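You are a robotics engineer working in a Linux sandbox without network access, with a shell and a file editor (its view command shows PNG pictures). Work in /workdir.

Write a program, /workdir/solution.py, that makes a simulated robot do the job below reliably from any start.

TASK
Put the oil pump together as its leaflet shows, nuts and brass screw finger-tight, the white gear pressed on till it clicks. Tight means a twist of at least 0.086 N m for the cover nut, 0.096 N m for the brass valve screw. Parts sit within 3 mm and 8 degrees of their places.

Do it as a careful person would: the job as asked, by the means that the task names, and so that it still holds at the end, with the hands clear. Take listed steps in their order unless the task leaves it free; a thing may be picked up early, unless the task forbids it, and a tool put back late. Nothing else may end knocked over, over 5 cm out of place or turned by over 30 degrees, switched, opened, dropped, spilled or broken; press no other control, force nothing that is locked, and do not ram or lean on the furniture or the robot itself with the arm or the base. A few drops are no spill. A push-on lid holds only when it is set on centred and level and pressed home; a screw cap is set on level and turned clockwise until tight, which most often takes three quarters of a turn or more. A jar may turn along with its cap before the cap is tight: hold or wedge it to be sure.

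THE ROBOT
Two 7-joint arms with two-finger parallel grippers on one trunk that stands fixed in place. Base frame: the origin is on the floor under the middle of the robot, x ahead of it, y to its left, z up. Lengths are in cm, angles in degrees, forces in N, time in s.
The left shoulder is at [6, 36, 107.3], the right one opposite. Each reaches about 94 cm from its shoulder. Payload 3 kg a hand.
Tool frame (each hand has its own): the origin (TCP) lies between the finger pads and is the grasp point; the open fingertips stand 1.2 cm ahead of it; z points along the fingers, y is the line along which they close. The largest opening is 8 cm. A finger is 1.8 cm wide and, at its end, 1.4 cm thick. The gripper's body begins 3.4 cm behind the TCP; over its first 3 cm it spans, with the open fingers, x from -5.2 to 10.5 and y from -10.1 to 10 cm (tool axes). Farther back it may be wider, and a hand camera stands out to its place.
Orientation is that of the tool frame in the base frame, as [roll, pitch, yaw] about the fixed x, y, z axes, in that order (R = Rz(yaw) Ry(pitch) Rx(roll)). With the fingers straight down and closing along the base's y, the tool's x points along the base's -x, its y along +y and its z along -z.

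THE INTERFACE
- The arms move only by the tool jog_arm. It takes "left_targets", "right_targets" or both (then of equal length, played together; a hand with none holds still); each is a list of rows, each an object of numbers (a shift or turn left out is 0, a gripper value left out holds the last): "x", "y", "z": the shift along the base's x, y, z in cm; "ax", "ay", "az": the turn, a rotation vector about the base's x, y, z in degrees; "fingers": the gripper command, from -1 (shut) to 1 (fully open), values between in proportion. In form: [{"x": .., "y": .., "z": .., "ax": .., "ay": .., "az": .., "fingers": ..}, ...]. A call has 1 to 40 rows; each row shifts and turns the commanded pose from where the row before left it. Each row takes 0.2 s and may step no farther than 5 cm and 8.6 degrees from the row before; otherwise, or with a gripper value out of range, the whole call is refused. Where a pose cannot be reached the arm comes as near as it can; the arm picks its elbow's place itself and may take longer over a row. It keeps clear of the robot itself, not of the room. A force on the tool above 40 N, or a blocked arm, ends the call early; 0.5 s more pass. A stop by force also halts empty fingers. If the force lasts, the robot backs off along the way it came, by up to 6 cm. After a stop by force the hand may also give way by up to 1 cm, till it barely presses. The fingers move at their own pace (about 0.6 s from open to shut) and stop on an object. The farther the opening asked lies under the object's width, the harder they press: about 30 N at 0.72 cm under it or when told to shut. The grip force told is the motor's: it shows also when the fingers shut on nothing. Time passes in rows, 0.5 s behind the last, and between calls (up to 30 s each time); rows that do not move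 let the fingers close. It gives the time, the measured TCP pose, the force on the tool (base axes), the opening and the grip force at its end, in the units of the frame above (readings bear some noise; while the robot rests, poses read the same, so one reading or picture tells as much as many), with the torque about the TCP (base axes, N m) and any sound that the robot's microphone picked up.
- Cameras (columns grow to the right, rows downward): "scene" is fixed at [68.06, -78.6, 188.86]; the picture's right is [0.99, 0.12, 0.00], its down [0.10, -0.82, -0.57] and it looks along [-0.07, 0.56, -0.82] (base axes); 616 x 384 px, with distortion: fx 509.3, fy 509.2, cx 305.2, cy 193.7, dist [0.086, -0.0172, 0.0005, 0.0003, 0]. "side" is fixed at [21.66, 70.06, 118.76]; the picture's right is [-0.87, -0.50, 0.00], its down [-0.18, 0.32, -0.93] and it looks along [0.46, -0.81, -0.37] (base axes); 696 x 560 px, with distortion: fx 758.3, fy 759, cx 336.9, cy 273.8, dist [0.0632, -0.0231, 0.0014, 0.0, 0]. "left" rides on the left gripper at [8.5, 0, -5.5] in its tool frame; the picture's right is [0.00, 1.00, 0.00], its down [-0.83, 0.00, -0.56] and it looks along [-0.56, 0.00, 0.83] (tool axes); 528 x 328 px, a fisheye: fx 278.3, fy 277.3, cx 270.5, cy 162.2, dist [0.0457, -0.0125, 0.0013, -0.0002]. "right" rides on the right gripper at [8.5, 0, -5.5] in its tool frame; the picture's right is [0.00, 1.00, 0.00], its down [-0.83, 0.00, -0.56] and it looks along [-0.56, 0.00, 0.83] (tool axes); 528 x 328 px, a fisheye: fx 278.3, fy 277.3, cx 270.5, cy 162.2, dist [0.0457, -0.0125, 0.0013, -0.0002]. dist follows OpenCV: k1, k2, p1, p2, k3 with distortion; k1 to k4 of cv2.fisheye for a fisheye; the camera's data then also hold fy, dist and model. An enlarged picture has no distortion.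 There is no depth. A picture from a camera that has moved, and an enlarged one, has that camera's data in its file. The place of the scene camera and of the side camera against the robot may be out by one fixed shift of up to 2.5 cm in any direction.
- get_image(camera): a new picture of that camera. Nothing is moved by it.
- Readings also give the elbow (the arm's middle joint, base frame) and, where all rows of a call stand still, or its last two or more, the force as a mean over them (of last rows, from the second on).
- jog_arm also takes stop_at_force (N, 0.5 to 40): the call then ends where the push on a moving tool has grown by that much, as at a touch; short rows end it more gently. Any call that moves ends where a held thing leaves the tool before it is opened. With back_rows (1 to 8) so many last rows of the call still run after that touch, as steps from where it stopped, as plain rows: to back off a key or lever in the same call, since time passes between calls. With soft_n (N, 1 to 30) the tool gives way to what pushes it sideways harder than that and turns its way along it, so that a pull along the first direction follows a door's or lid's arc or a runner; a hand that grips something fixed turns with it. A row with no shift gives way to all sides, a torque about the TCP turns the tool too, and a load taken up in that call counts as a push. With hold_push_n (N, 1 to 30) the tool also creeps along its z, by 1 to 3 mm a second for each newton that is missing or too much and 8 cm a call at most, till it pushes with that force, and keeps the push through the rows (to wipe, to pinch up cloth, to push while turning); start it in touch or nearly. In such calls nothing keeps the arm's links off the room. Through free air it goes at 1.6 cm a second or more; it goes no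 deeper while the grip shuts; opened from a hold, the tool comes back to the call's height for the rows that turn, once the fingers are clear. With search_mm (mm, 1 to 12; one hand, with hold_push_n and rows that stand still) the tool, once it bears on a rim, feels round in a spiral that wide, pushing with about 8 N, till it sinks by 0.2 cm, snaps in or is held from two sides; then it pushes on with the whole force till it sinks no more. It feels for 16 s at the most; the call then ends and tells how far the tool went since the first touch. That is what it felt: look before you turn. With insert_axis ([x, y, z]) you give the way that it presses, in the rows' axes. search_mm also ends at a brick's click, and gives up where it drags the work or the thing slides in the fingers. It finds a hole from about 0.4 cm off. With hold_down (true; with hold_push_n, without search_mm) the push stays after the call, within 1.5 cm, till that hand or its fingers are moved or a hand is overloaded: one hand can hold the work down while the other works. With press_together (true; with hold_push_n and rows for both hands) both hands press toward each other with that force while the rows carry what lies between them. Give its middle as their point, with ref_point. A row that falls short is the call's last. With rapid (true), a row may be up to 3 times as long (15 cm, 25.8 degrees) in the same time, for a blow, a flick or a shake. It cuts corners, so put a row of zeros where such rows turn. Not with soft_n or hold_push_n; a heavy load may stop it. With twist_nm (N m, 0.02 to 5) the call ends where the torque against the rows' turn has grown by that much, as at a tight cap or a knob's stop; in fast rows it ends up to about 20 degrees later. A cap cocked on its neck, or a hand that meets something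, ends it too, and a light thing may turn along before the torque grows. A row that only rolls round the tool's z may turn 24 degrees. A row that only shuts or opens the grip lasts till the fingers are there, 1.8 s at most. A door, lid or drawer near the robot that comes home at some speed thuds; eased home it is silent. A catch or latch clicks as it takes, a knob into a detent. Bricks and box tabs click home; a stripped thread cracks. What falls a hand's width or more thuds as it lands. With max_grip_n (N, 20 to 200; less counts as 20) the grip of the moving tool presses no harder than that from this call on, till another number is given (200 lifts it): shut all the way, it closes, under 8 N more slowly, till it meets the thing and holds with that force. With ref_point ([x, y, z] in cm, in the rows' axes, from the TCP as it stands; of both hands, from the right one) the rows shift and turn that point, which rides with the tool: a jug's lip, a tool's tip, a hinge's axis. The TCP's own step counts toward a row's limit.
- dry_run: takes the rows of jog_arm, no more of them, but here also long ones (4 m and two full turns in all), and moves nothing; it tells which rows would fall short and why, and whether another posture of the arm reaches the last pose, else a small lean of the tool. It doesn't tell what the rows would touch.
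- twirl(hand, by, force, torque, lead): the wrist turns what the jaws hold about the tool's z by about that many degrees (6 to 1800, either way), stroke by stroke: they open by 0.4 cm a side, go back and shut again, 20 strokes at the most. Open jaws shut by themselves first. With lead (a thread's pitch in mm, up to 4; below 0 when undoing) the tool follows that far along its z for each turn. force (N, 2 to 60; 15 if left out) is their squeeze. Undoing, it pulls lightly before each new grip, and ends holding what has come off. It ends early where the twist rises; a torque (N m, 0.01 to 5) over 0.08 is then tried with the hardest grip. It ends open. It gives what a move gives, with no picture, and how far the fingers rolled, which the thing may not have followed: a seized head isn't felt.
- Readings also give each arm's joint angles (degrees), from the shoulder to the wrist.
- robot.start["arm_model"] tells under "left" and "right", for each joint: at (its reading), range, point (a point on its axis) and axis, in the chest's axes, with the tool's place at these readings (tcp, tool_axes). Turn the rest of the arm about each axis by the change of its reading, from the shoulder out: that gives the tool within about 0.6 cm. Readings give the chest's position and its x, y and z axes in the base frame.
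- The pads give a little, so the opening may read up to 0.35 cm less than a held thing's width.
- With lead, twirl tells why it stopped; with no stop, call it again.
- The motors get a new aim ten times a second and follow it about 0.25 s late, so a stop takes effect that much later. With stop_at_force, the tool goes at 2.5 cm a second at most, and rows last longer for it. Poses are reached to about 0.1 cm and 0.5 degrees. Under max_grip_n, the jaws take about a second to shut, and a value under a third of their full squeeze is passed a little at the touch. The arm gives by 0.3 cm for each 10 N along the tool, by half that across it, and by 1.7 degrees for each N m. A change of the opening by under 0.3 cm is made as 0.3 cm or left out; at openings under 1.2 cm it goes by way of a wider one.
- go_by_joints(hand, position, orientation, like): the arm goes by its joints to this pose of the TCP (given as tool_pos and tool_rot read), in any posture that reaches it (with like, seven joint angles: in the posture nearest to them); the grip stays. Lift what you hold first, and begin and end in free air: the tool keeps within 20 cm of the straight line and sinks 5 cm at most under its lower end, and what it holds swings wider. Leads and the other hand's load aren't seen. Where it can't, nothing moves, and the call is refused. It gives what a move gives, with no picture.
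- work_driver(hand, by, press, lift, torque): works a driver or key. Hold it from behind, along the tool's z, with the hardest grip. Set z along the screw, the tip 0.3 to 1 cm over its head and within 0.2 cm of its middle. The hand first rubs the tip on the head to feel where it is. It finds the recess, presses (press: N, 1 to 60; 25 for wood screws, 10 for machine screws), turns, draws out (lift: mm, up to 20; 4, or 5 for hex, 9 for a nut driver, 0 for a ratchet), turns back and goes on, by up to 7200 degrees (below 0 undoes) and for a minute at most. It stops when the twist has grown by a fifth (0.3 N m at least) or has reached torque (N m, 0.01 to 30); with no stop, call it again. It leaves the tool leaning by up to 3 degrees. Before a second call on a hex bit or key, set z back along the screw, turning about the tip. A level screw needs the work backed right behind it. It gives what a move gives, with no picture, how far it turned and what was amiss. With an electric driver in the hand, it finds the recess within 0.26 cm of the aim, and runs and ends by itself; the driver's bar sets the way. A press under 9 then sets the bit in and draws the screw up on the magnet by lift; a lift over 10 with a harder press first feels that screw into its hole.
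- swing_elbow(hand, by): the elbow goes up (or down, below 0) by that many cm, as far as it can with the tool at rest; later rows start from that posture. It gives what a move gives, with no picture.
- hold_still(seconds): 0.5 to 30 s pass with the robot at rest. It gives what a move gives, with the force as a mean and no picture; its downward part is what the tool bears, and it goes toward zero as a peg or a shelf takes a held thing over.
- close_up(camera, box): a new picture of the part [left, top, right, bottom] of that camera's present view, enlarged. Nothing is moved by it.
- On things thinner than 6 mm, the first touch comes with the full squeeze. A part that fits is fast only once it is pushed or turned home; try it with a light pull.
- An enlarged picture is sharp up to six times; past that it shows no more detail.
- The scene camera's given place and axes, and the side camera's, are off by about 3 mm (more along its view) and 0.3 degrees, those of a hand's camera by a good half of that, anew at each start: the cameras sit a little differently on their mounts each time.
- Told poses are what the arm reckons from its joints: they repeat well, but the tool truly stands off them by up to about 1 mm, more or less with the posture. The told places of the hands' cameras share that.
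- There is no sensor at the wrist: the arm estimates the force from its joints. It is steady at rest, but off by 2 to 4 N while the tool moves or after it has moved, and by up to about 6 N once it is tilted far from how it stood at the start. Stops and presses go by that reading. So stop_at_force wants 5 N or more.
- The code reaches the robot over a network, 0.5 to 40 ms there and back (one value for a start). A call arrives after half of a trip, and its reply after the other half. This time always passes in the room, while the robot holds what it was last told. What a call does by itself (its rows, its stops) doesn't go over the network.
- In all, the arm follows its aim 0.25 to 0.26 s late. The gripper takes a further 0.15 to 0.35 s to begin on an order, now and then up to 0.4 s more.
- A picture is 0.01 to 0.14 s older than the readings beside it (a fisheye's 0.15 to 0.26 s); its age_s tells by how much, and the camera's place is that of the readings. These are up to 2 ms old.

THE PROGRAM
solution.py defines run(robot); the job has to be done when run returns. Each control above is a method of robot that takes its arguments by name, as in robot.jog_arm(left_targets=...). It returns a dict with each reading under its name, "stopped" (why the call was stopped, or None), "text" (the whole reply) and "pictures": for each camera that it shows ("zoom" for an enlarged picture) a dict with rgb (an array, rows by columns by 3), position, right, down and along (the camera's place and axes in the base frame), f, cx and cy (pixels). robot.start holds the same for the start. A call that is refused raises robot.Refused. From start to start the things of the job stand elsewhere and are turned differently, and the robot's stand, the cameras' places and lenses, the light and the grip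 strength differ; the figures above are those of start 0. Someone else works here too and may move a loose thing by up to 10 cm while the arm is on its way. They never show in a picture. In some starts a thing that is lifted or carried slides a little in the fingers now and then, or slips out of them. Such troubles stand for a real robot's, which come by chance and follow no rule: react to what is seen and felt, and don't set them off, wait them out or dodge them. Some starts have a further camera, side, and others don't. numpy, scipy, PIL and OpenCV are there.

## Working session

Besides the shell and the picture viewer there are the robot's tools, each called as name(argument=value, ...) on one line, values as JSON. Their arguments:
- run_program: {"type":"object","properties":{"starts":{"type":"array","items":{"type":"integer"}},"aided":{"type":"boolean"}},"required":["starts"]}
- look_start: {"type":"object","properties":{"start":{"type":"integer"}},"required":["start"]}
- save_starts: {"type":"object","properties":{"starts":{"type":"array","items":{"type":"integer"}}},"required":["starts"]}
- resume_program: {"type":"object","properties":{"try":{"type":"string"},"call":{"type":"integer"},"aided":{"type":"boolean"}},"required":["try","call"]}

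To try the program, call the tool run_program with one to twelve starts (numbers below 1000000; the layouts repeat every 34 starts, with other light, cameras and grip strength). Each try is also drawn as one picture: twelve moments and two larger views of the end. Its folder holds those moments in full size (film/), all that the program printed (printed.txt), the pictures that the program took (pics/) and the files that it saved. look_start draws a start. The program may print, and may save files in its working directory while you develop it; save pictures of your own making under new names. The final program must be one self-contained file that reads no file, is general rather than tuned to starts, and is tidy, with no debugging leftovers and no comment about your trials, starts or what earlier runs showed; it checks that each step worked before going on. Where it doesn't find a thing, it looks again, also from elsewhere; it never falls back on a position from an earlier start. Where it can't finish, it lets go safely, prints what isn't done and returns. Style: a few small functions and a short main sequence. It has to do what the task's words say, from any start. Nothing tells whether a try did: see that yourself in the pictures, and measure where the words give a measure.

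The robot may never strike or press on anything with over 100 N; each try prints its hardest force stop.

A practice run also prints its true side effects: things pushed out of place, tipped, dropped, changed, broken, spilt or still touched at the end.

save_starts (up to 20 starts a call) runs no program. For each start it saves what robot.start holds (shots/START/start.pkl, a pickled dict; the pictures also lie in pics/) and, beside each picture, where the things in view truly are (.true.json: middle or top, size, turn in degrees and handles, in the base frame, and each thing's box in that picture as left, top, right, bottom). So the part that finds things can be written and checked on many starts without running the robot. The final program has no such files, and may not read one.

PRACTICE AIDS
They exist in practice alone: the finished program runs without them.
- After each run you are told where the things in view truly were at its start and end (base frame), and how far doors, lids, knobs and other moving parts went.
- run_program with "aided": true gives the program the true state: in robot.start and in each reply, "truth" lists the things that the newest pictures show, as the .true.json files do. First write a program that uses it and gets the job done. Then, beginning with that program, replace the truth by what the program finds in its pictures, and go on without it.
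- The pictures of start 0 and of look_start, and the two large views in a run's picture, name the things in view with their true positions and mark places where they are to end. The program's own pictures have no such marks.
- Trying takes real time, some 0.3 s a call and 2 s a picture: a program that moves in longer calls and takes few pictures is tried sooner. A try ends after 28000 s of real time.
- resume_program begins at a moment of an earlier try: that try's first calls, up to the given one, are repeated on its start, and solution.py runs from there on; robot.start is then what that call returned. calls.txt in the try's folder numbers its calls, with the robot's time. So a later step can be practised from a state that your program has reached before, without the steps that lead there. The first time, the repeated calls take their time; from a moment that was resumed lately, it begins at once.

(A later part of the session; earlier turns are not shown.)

View /workdir/v/a.png

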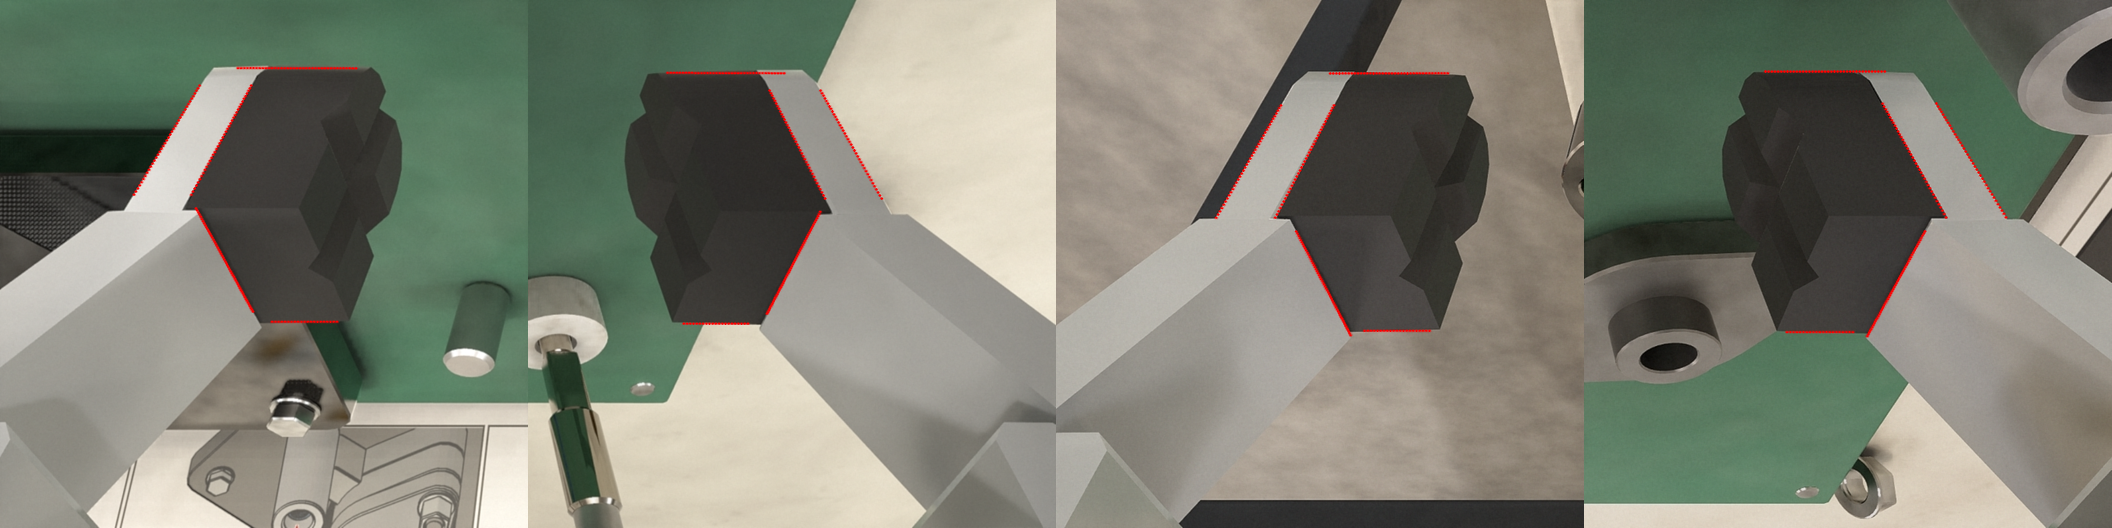

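```bash
cd /workdir; ls; ls src runs; cat src/a_geom.py; cat src/b_vision.py
```

```text
ba.py
base.py
core.py
dev.py
fit1.py
fit2.py
fit3.py
fit4.py
m.py
mont.py
mounts0.pkl
pics
runs
shots
showstarts.py
showstarts2.py
solution.py
src
start0
starts.txt
v
runs:
003_start0
004_start0
005_start0
006_start0

src:
a_geom.py
b_vision.py
import cv2
import numpy as np
from scipy.spatial.transform import Rotation

# ---------------------------------------------------------------- poses (4 x 4, cm and degrees)

UP = np.array([0., 0., 1.])


def pose(at=(0, 0, 0), turn=(0, 0, 0)):
    """The pose at a point, turned by a rotation vector."""
    T = np.eye(4)
    T[:3, :3] = cv2.Rodrigues(np.radians(np.array(turn, float)))[0]
    T[:3, 3] = at
    return T


def spin(degrees):
    return pose(turn=(0, 0, degrees))


def inv(T):
    return np.linalg.inv(T)


def carry(T, points):
    return np.asarray(points) @ T[:3, :3].T + T[:3, 3]


def turn_between(A, B):
    """The rotation vector, in base axes, that turns A into B."""
    return Rotation.from_matrix(B[:3, :3] @ A[:3, :3].T).as_rotvec(degrees=True)


def tilt(T):
    return np.degrees(np.arccos(np.clip(T[2, 2], -1, 1)))


def heading(T):
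    return np.degrees(np.arctan2(T[1, 0] - T[0, 1], T[0, 0] + T[1, 1]))


def wrap(degrees, period=360):
    return (degrees + period / 2) % period - period / 2


def unit(v):
    return v / np.maximum(np.linalg.norm(v, axis=-1, keepdims=True), 1e-9)


# ---------------------------------------------------------------- shapes, built of bevelled prisms

ANGLES = np.radians(np.arange(360))
RAYS = np.stack([np.cos(ANGLES), np.sin(ANGLES)], 1)


def disc(diameter):
    return np.full(360, diameter / 2)


def polygon(sides, across_flats):
    """A regular polygon with a flat facing x."""
    return across_flats / 2 / np.cos(wrap(ANGLES, 2 * np.pi / sides))


def hull(*circles):
    """The convex hull of circles (x, y, radius)."""
    support = np.max([RAYS @ (x, y) + r for x, y, r in circles], 0)
    return np.min(support / np.maximum(RAYS @ RAYS.T, 1e-6), 1)


def slab(x, y, corner=0.):
    return hull(*[(i * (x / 2 - corner), j * (y / 2 - corner), corner) for i in (-1, 1) for j in (-1, 1)])


def lobed(count, *harmonics):
    """An outline with one of its lobes toward x."""
    return sum(a * np.cos(k * count * ANGLES) for k, a in enumerate(harmonics))


class Prism:
    """An outline (its radius at each degree) drawn out along z: a solid, or a hole in the solids."""

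    def __init__(self, radii, z0, z1, bevel=(0, 0), at=(0, 0), hole=False):
        self.radii, self.z0, self.z1, self.bevel, self.hole = radii, z0, z1, bevel, hole
        self.at = np.array(at, float)
        self.outline = radii[:, None] * RAYS + self.at
        self.tangent = unit(np.roll(self.outline, -1, 0) - np.roll(self.outline, 1, 0))
        self.normal = self.tangent[:, ::-1] * (1, -1)
        self.slant = (-1 if hole else 1) / np.maximum((self.normal * RAYS).sum(1), .5)

    def contains(self, p, slack):
        x, y, z = p[:, 0] - self.at[0], p[:, 1] - self.at[1], p[:, 2]
        rho = np.hypot(x, y)
        inside = (z > self.z0 - slack) & (z < self.z1 + slack) & (rho < self.radii.max() + .3)
        near = np.flatnonzero(inside)
        i = np.rint(np.degrees(np.arctan2(y[near], x[near]))).astype(int) % 360
        cut = np.maximum(self.bevel[0] - (z[near] - self.z0), self.bevel[1] - (self.z1 - z[near])).clip(0)
        inside[near] = rho[near] < self.radii[i] - cut * self.slant[i] + slack * np.abs(self.slant[i])
        return inside

    def rims(self, spacing):
        """Points and tangents along the edges of both ends."""
        run = np.cumsum(np.linalg.norm(self.outline - np.roll(self.outline, 1, 0), axis=1))
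        i = np.unique(np.searchsorted(run, np.arange(0, run[-1], spacing)))
        low, high = self.bevel
        for z, cut in sorted({(self.z0, low), (self.z0 + low, 0), (self.z1 - high, 0), (self.z1, high)}):
            xy = self.outline[i] - (cut * self.slant[i])[:, None] * RAYS[i]
            yield np.c_[xy, np.full(len(i), z), self.tangent[i], np.zeros(len(i))]

    def flanks(self, eye, spacing):
        """Points and tangents along the lines where the side turns away from the eye."""
        facing = ((eye[:2] - self.outline) * self.normal).sum(1) > 0
        z = np.arange(self.z0 + self.bevel[0] + spacing / 2, self.z1 - self.bevel[1], spacing)
        for i in np.flatnonzero(facing != np.roll(facing, 1)):
            yield np.c_[np.tile(self.outline[i], (len(z), 1)), z, np.tile(UP, (len(z), 1))]


class Shape:
    """Solid prisms less the holes that follow them, and further edges given as lines (from, to)."""

    def __init__(self, *prisms, spacing=.1, lines=()):
        self.prisms, self.spacing = prisms, spacing
        rims = [rim for p in prisms for rim in p.rims(spacing)]
        for a, b in np.array(lines, float):
            count = int(np.linalg.norm(b - a) / spacing) + 1
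            rims.append(np.c_[np.linspace(a, b, count), np.tile(unit(b - a), (count, 1))])
        self.rims = np.concatenate(rims)
        self.size = np.linalg.norm(np.ptp(self.rims[:, :3], axis=0))

    def contains(self, points, slack=-.012):
        inside = np.zeros(len(points), bool)
        for p in self.prisms:
            if p.hole:
                inside[inside] = ~p.contains(points[inside], -slack)
            else:
                inside |= p.contains(points, slack)
        return inside

    def hides(self, points, eye, slack=-.012):
        steps = np.geomspace(.04, self.size + 1, 20)
        rays = points[:, None] + unit(eye - points)[:, None] * steps[:, None]
        return self.contains(rays.reshape(-1, 3), slack).reshape(len(points), -1).any(1)

    def edges(self, eye, stride=1):
        """The edge points and tangents seen from the eye, all in the shape's own frame."""
        flanks = [line for p in self.prisms for line in p.flanks(eye, self.spacing)]
        edges = np.concatenate([self.rims] + flanks)[::stride]
        return edges[~self.hides(edges[:, :3], eye)]


# ---------------------------------------------------------------- fitting shapes to pictures

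class View:
    """An enlarged (distortion-free) picture with its camera's pose and its colour gradients."""

    def __init__(self, picture, mount=np.eye(4), covers=()):
        told = np.eye(4)
        told[:3] = np.stack([picture[k] for k in ('right', 'down', 'along', 'position')], 1)
        self.camera = told @ mount
        self.f, self.centre = picture['f'], np.array([picture['cx'], picture['cy']])
        self.rgb, self.covers = picture['rgb'], list(covers)
        smooth = cv2.GaussianBlur(np.sqrt(self.rgb.astype(np.float32) + 6), (0, 0), .9)
        self.gx, self.gy = (cv2.Sobel(smooth, -1, *d, scale=1 / 8) for d in ((1, 0), (0, 1)))

    @property
    def eye(self):
        return self.camera[:3, 3]

    def pixels(self, points):
        p = (points - self.eye) @ self.camera[:3, :3]
        return self.f * p[..., :2] / p[..., 2:] + self.centre

    def ray(self, pixel):
        return unit(self.camera[:3, :3] @ np.r_[(pixel - self.centre) / self.f, 1])

    def scale(self, point):
        """Pixels to the centimetre at this point."""
        return self.f / np.linalg.norm(point - self.eye)

    def shows(self, pixels, margin=3):
        return ((pixels > margin) & (pixels < np.array(self.rgb.shape[1::-1]) - 1 - margin)).all(-1)

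    def edges(self, shape, T, stride=1):
        """The points of the shape's visible edges, their pixels and their normals in the picture."""
        edges = shape.edges(carry(inv(T), self.eye), stride)
        points, tangents = carry(T, edges[:, :3]), edges[:, 3:] @ T[:3, :3].T
        pixels = self.pixels(points)
        seen = self.shows(pixels)
        for cover, C in self.covers:
            if cover is not shape:
                seen[seen] = ~cover.hides(carry(inv(C), points[seen]), carry(inv(C), self.eye))
        along = unit(self.pixels(points + .01 * tangents) - pixels)
        return points[seen], pixels[seen], along[seen, ::-1] * (1, -1)

    def crossings(self, pixels, normals, reach):
        """The offsets and strengths of the picture's edges that cross each normal."""
        s = np.arange(-int(reach) - 2, int(reach) + 3, dtype=float)
        at = (pixels[:, None] + s[:, None] * normals[:, None]).astype(np.float32)
        gx, gy = (cv2.remap(g, at, None, cv2.INTER_LINEAR) for g in (self.gx, self.gy))
        nx, ny = normals[:, :1, None], normals[:, 1:, None]
        across, along = np.linalg.norm(gx * nx + gy * ny, axis=2), np.linalg.norm(gx * ny - gy * nx, axis=2)
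        a, g, b = across[:, :-2], across[:, 1:-1], across[:, 2:]
        peak = (g > a) & (g >= b) & (g > 2 * along[:, 1:-1])
        return s[1:-1] + peak * .5 * (a - b) / np.minimum(a - 2 * g + b, -1e-6), peak * g ** 2 / (g ** 2 + .15 ** 2)


def agreement(shape, T, views, width=1.3):
    """How much of the shape's outline the pictures show: 0 to 1."""
    hits = [np.zeros(20)]
    for view in views:
        _, pixels, normals = view.edges(shape, T)
        if len(pixels):
            offsets, strengths = view.crossings(pixels, normals, 3 * width)
            hits.append((strengths * np.exp(-.5 * (offsets / width) ** 2)).max(1))
    return np.concatenate(hits).mean()


def pulls(offsets, strengths, moved, width):
    """Where the nearby edges draw each outline point, and how surely."""
    w = strengths * np.exp(-.5 * ((offsets - moved[:, None]) / width) ** 2)
    total = w.sum(1)
    return (w * offsets).sum(1) / (total + 1e-9), total / (total + .15)


def refine(shape, T, views, slack, blurs=(.1, .05, .025, 0), prior=None):
    """Slides the shape onto the pictures' edges. It may stray from the prior pose by about slack:
    cm along and degrees about the prior's x, y and z. Blurs (cm) run from coarse to fine."""
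    prior = T if prior is None else prior
    axes, firmness = prior[:3, :3], np.diag(1 / np.array(slack, float) ** 2)
    for blur in blurs:
        rows = []
        for view in views:
            points, pixels, normals = view.edges(shape, T, 2 if blur > .04 else 1)
            if len(points):
                width = max(blur * view.scale(T[:3, 3]), .9)
                moves = [np.tile(a, (len(points), 1)) for a in axes.T]
                moves += [np.radians(np.cross(a, points - T[:3, 3])) for a in axes.T]
                J = np.stack([((view.pixels(points + .01 * m) - pixels) * normals).sum(1) * 100 for m in moves], 1)
                rows.append((J, width, *view.crossings(pixels, normals, 3 * width)))
        strayed, step = np.r_[T[:3, 3] - prior[:3, 3], turn_between(prior, T)].reshape(2, 3) @ axes, np.zeros(6)
        for _ in range(8):
            A, b = firmness.copy(), -firmness @ strayed.ravel()
            for J, width, offsets, strengths in rows:
                aim, sure = pulls(offsets, strengths, J @ step, width)
                weighted = J.T * sure / (10 * width ** 2)
                A, b = A + weighted @ J, b + weighted @ aim
            step = np.linalg.solve(A, b)
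        T = pose(T[:3, 3] + axes @ step[:3], axes @ step[3:]) @ pose(-T[:3, 3]) @ T
    return T
```

```bash
cd /workdir; cat base.py; cat dev.py; cat core.py; cat m.py mont.py; cat fit2.py; cat fit4.py
```

```text
import numpy as np, cv2, pickle, time
from scipy.spatial.transform import Rotation as Rot

def tool_R(r, h):
    return Rot.from_euler('xyz', r[h+'_tool_rot'], degrees=True)
def down(yaw=0., lean=0.):
    """yaw 0: camera on robot's side; lean about tool y"""
    return Rot.from_euler('z', yaw, degrees=True)*Rot.from_euler('xyz',[180,0,180],degrees=True)*Rot.from_euler('y', lean, degrees=True)
class Arm:
    def __init__(s, robot, h):
        s.robot=robot; s.h=h; s.r=robot.start
    @property
    def p(s): return np.array(s.r[s.h+'_tool_pos'])
    @property
    def R(s): return tool_R(s.r,s.h)
    def jog(s, rows, **k):
        s.r=s.robot.jog_arm(**{s.h+'_targets':rows}, **k)
        return s.r
    def go(s, p, R=None, fingers=None, step=4., turn=8., **k):
        d=np.array(p,float)-s.p
        w=(R*s.R.inv()).as_rotvec(degrees=True) if R is not None else np.zeros(3)
        n=int(max(1,np.ceil(np.linalg.norm(d)/step),np.ceil(np.linalg.norm(w)/turn)))
        row=dict(zip(['x','y','z','ax','ay','az'],map(float,np.r_[d,w]/n)))
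        if fingers is not None: row['fingers']=fingers
        return s.jog([row]*n, **k)
def project(pic, P):
    P=np.atleast_2d(P)-pic['position']
    x,y,z=P@pic['right'],P@pic['down'],P@pic['along']
    f,fy=pic['f'],pic.get('fy',pic['f'])
    if pic.get('model')=='fisheye':
        r=np.hypot(x,y); th=np.arctan2(r,z); k=pic['dist']
        d=th*(1+k[0]*th**2+k[1]*th**4+k[2]*th**6+k[3]*th**8)/np.maximum(r,1e-9)
        u,v=x*d,y*d
    else:
        u,v=x/z,y/z
        if pic.get('dist') is not None and len(pic['dist'])==5:
            k1,k2,p1,p2,k3=pic['dist']; r2=u*u+v*v; s=1+k1*r2+k2*r2*r2+k3*r2**3
            u,v=u*s+2*p1*u*v+p2*(r2+2*u*u), v*s+p1*(r2+2*v*v)+2*p2*u*v
    return np.stack([f*u+pic['cx'],fy*v+pic['cy']],-1)
def save(pic,name):
    cv2.imwrite(name+'.png',pic['rgb'][:,:,::-1]); pickle.dump(pic,open(name+'.pkl','wb'))
CAM=np.array([8.5,0,-5.5]); LOOK=np.array([-0.5618,0,0.8273])
def view_pose(P,dist,yaw,lean):
    R=down(yaw,lean)
    return np.array(P)-R.apply(CAM+LOOK*dist),R
def zoom(robot,h,P,half,name=None,pic=None):
    if pic is None: pic=robot.get_image(camera=h)['pictures'][h]
    u=project(pic,P)[0]; d=np.linalg.norm(np.array(P)-pic['position'])
    w=max(20,pic['f']*half/d)
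    box=[max(0,int(u[0]-w)),max(0,int(u[1]-w)),min(528,int(u[0]+w)),min(328,int(u[1]+w))]
    r=robot.close_up(camera=h,box=box)
    z=r['pictures']['zoom']; z['truth']=r.get('truth')
    if name: save(z,name)
    return z
import numpy as np, pickle, cv2, glob
from base import project
from mont import mont
def load(run,name):
    d=glob.glob(f'runs/{run:03d}_*')[0]
    return pickle.load(open(f'{d}/{name}.pkl','rb'))
def ray(p,u,v):
    d=p['along']+p['right']*(u-p['cx'])/p['f']+p['down']*(v-p['cy'])/p['f']
    return d/np.linalg.norm(d)
def tri(obs):
    A=np.zeros((3,3)); b=np.zeros(3)
    for p,u,v in obs:
        d=ray(p,u,v); M=np.eye(3)-np.outer(d,d); A+=M; b+=M@p['position']
    X=np.linalg.solve(A,b)
    return X.round(2),[np.round(project(p,X)[0]-[u,v],1).tolist() for p,u,v in obs]
def onz(p,u,v,z):
    d=ray(p,u,v); return (p['position']+d*(z-p['position'][2])/d[2]).round(2)
def ortho(p,c,half,z,n=500):
    g=np.linspace(half,-half,n); X,Y=np.meshgrid(g,g,indexing='ij')
    P=np.stack([X+c[0],Y+c[1],np.full_like(X,z)],-1).reshape(-1,3)
    uv=project(p,P).reshape(n,n,2).astype(np.float32)
    return cv2.remap(p['rgb'],uv[...,0],uv[...,1],cv2.INTER_LINEAR)[:,:,::-1].copy()
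for _f in ['a_geom','b_vision']:
    exec(compile(open(f'/workdir/src/{_f}.py').read(),_f,'exec'))
def draw(view,items,scale=1):
    im=cv2.resize(view.rgb[:,:,::-1].copy(),None,fx=scale,fy=scale,interpolation=cv2.INTER_CUBIC)
    for shape,T in items:
        _,px,_=view.edges(shape,T)
        for u in px:
            cv2.circle(im,tuple(np.rint(((u+.5)*scale-.5)*8).astype(int).tolist()),6,(0,0,255),-1,cv2.LINE_AA,3)
    return im
import sys,glob
from mont import *
# usage: m.py out cols dir pat1 pat2...
out,cols,d=sys.argv[1],int(sys.argv[2]),sys.argv[3]
fs=[]
for p in sys.argv[4:]: fs+=sorted(glob.glob(f'{d}/{p}.png'))
ims=[]
for f in fs:
    i=cv2.imread(f); cv2.putText(i,f.split('/')[-1][:-4],(4,16),0,.55,(0,255,255),1); ims.append(i)
import os
sz=os.environ.get('SZ')
mont(ims,cols,'v/'+out+'.png',(int(sz),int(sz)) if sz else None)
import sys,cv2,numpy as np,pickle
def mont(ims,cols,out,size=None):
    if size: ims=[cv2.resize(i,size,interpolation=cv2.INTER_AREA) for i in ims]
    h=max(i.shape[0] for i in ims); w=max(i.shape[1] for i in ims)
    rows=(len(ims)+cols-1)//cols
    M=np.zeros((rows*h,cols*w,3),np.uint8)
    for k,i in enumerate(ims):
        M[k//cols*h:k//cols*h+i.shape[0],k%cols*w:k%cols*w+i.shape[1]]=i
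    cv2.imwrite(out,M)
from fit1 import *
import pickle
bev=('bv','pb','vbv','vo','bi','fb','b0','bb','hb','b2','b3','px','py')
def O2(name,make,dims,at,yaw,pics,fix=(),**k):
    return dict(name=name,make=make,dims=dims,T=pose(at,(0,0,yaw)),pics=[(h,load(r,n)) for h,r,ns in pics for n in ns],free=[d for d in dims if d not in fix+bev],**k)
B=dict(R=2.8,ex=.257,r=1.,sx=3.6,zt=3.76,zm=2.28,bv=.06,pd=4.27,zp=2.33,pb=.06,hd=.82,sd=.76,zs=5.85,vy=-5.0,vd=2.4,vb=1.28,vz=5.6,vbv=.11,px=11.2,py=14.6,pc=-.79,pz=.96,vo=.08)
R=lambda p,l:[p+'_%d'%i for i in l]
objs=[O2('body',body,B,[75.7,-4.2,75.2],0,[('right',6,R('rb',range(12))),('left',4,['body_2','body_3','body_4','body_5'])]),
 O2('ir',IR,dict(h=1.4,bv=.04,a0=1.2,a1=.22,a2=0,a3=0,a4=0,s=.85,bi=.04),[74.9,28.8,74],-81,[('left',6,R('ir',range(5)))],('a3','a4')),
 O2('bs',BS,dict(td=1.2,z0=.65,fd=2.0,z1=.85,fb=.04,af=1.9,h=1.87,bv=.08),[65.6,12.1,75.2],-55-30,[('left',6,R('bs',[0,1,4])),('left',4,R('bs',[0,2]))]),
 O2('pl',PL,dict(d=1.2,h=1.8,bv=.1,b0=.1),[76.7,6.2,75.2],0,[('left',6,R('pl',range(3)))]),
 O2('sp',SP,dict(d=1.2,h=1.8,b=.9),[77.8,14,75.2],0,[('left',6,R('sp',range(3)))]),
 O2('or',OR,dict(d=4.2,h=1.4,bv=.04,a0=1.53,a1=.22,a2=0,a3=0,a4=0,bi=.04),[62.7,-18,75.2],-109,[('right',6,R('or',range(4))),('right',4,R('or0',[0,2]))],('a3','a4')),
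 O2('g',G,dict(root=2.15,tip=2.5,w0=.52,w1=.2,h=.9,hd=2.3,hh=1.4,bv=.04,b=1.02,bi=.04),[63.2,-32.1,75.2],-116,[('right',4,R('g0',range(3)))]),
 O2('n',N,dict(fd=1.7,fh=.24,fb=.04,af=1.3,h=1.1,bv=.06,b=.84,bi=.06),[66.6,-9,75.2],40-30,[('right',4,R('n0',range(3))),('right',6,['n_2'])]),
 O2('cv',CV,dict(R=2.75,r=1.,sx=3.6,h=.8,bv=.06,bd=2.4,bh=1.65,bb=.05,b=1.26,bi=.05,hd=.87,hb=.05),[74.5,-23.8,75.2],33,[('right',5,R('cv',range(5)))]),
 O2('sh',SH,dict(pd=.78,z1=1.5,s=.78,z2=2.95,d=1.2,z3=4.9,td=1.0,h=6.2,bv=.1,b2=.05,b3=.05),[77.2,21.55,75.2],0,[('left',4,['sh_1','sh_2','sh_3','shb_0','shb_1','sht_0','sht_1','sht_2'])],slack=[1,1,.05,5,5,5]),
]
objs[-1]['T']=pose([77,21.5,75.2],(-1.5,6,0))
if __name__=='__main__':
    m=ba(objs,iters=(.2,.15,.1,.07,.05,.03,.02,.01,0),dprior=.02,vprior=(.04,.04),verbose=False)
    for o in objs: o['free']=[d for d in o['dims'] if d not in('px','py','a3','a4')]
    m=ba(objs,iters=(.03,.02,.015,.01,0,0,0),dprior=.01,mounts=m,vprior=(.04,.04))
    show(objs[1:3],'v/a.png',5); show([objs[5],objs[7]],'v/b.png',5); show([objs[3],objs[4],objs[6]],'v/c.png',5)
    pickle.dump(m,open('mounts0.pkl','wb'))
    for e in objs[0]['err']: print(e.round(3))
from ba import *
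import pickle
m=pickle.load(open('mounts0.pkl','rb'))
def F(az,by,bx,cy,cz,dz,ey,ex):
    L=[((.66,.15,az),(.66,1.3,az)),((bx,by,-.5),(bx,by,.65)),((-.8,cy,cz),(.8,cy,cz)),((-.87,.1,dz),(-.87,.7,dz)),((ex,ey,-.5),(ex,ey,.65))]
    return Shape(lines=[(np.array(l)+[0,4,0])*[1,s,1] for l in L for s in(1,-1)],spacing=.03)
def intool(h,n,mount):
    p=load(6,f'f{h}_{n}'); t=p['tool']; T=np.eye(4); T[:3,:3]=t[1]; T[:3,3]=t[0]
    C=inv(T)@View(p).camera@pose(mount[:3],mount[3:])
    return dict(p,right=C[:3,0],down=C[:3,1],along=C[:3,2],position=C[:3,3])
import ba as B
objs=[]
for h in ['left','right']:
    objs.append(dict(name=h,make=F,dims=dict(az=1.13,by=.93,bx=.87,cy=.8,cz=-.58,dz=-.58,ey=1.4,ex=.87),free=['az','by','cy','dz','ey'],T=np.eye(4),pics=[(h,intool(h,n,m[h])) for n in ['0_-1','0_1']],slack=[.001]*6))
src=open('ba.py').read().replace('[.2,.2,.3,.2,.2,.2]','[.03,.001,.001,.001,.001,.05]'); exec(src)
mm=ba(objs,iters=(.1,.07,.05,.03,.02,.01,0,0),vprior=(.001,.001),dprior=.1)
show(objs,'v/a.png')
```

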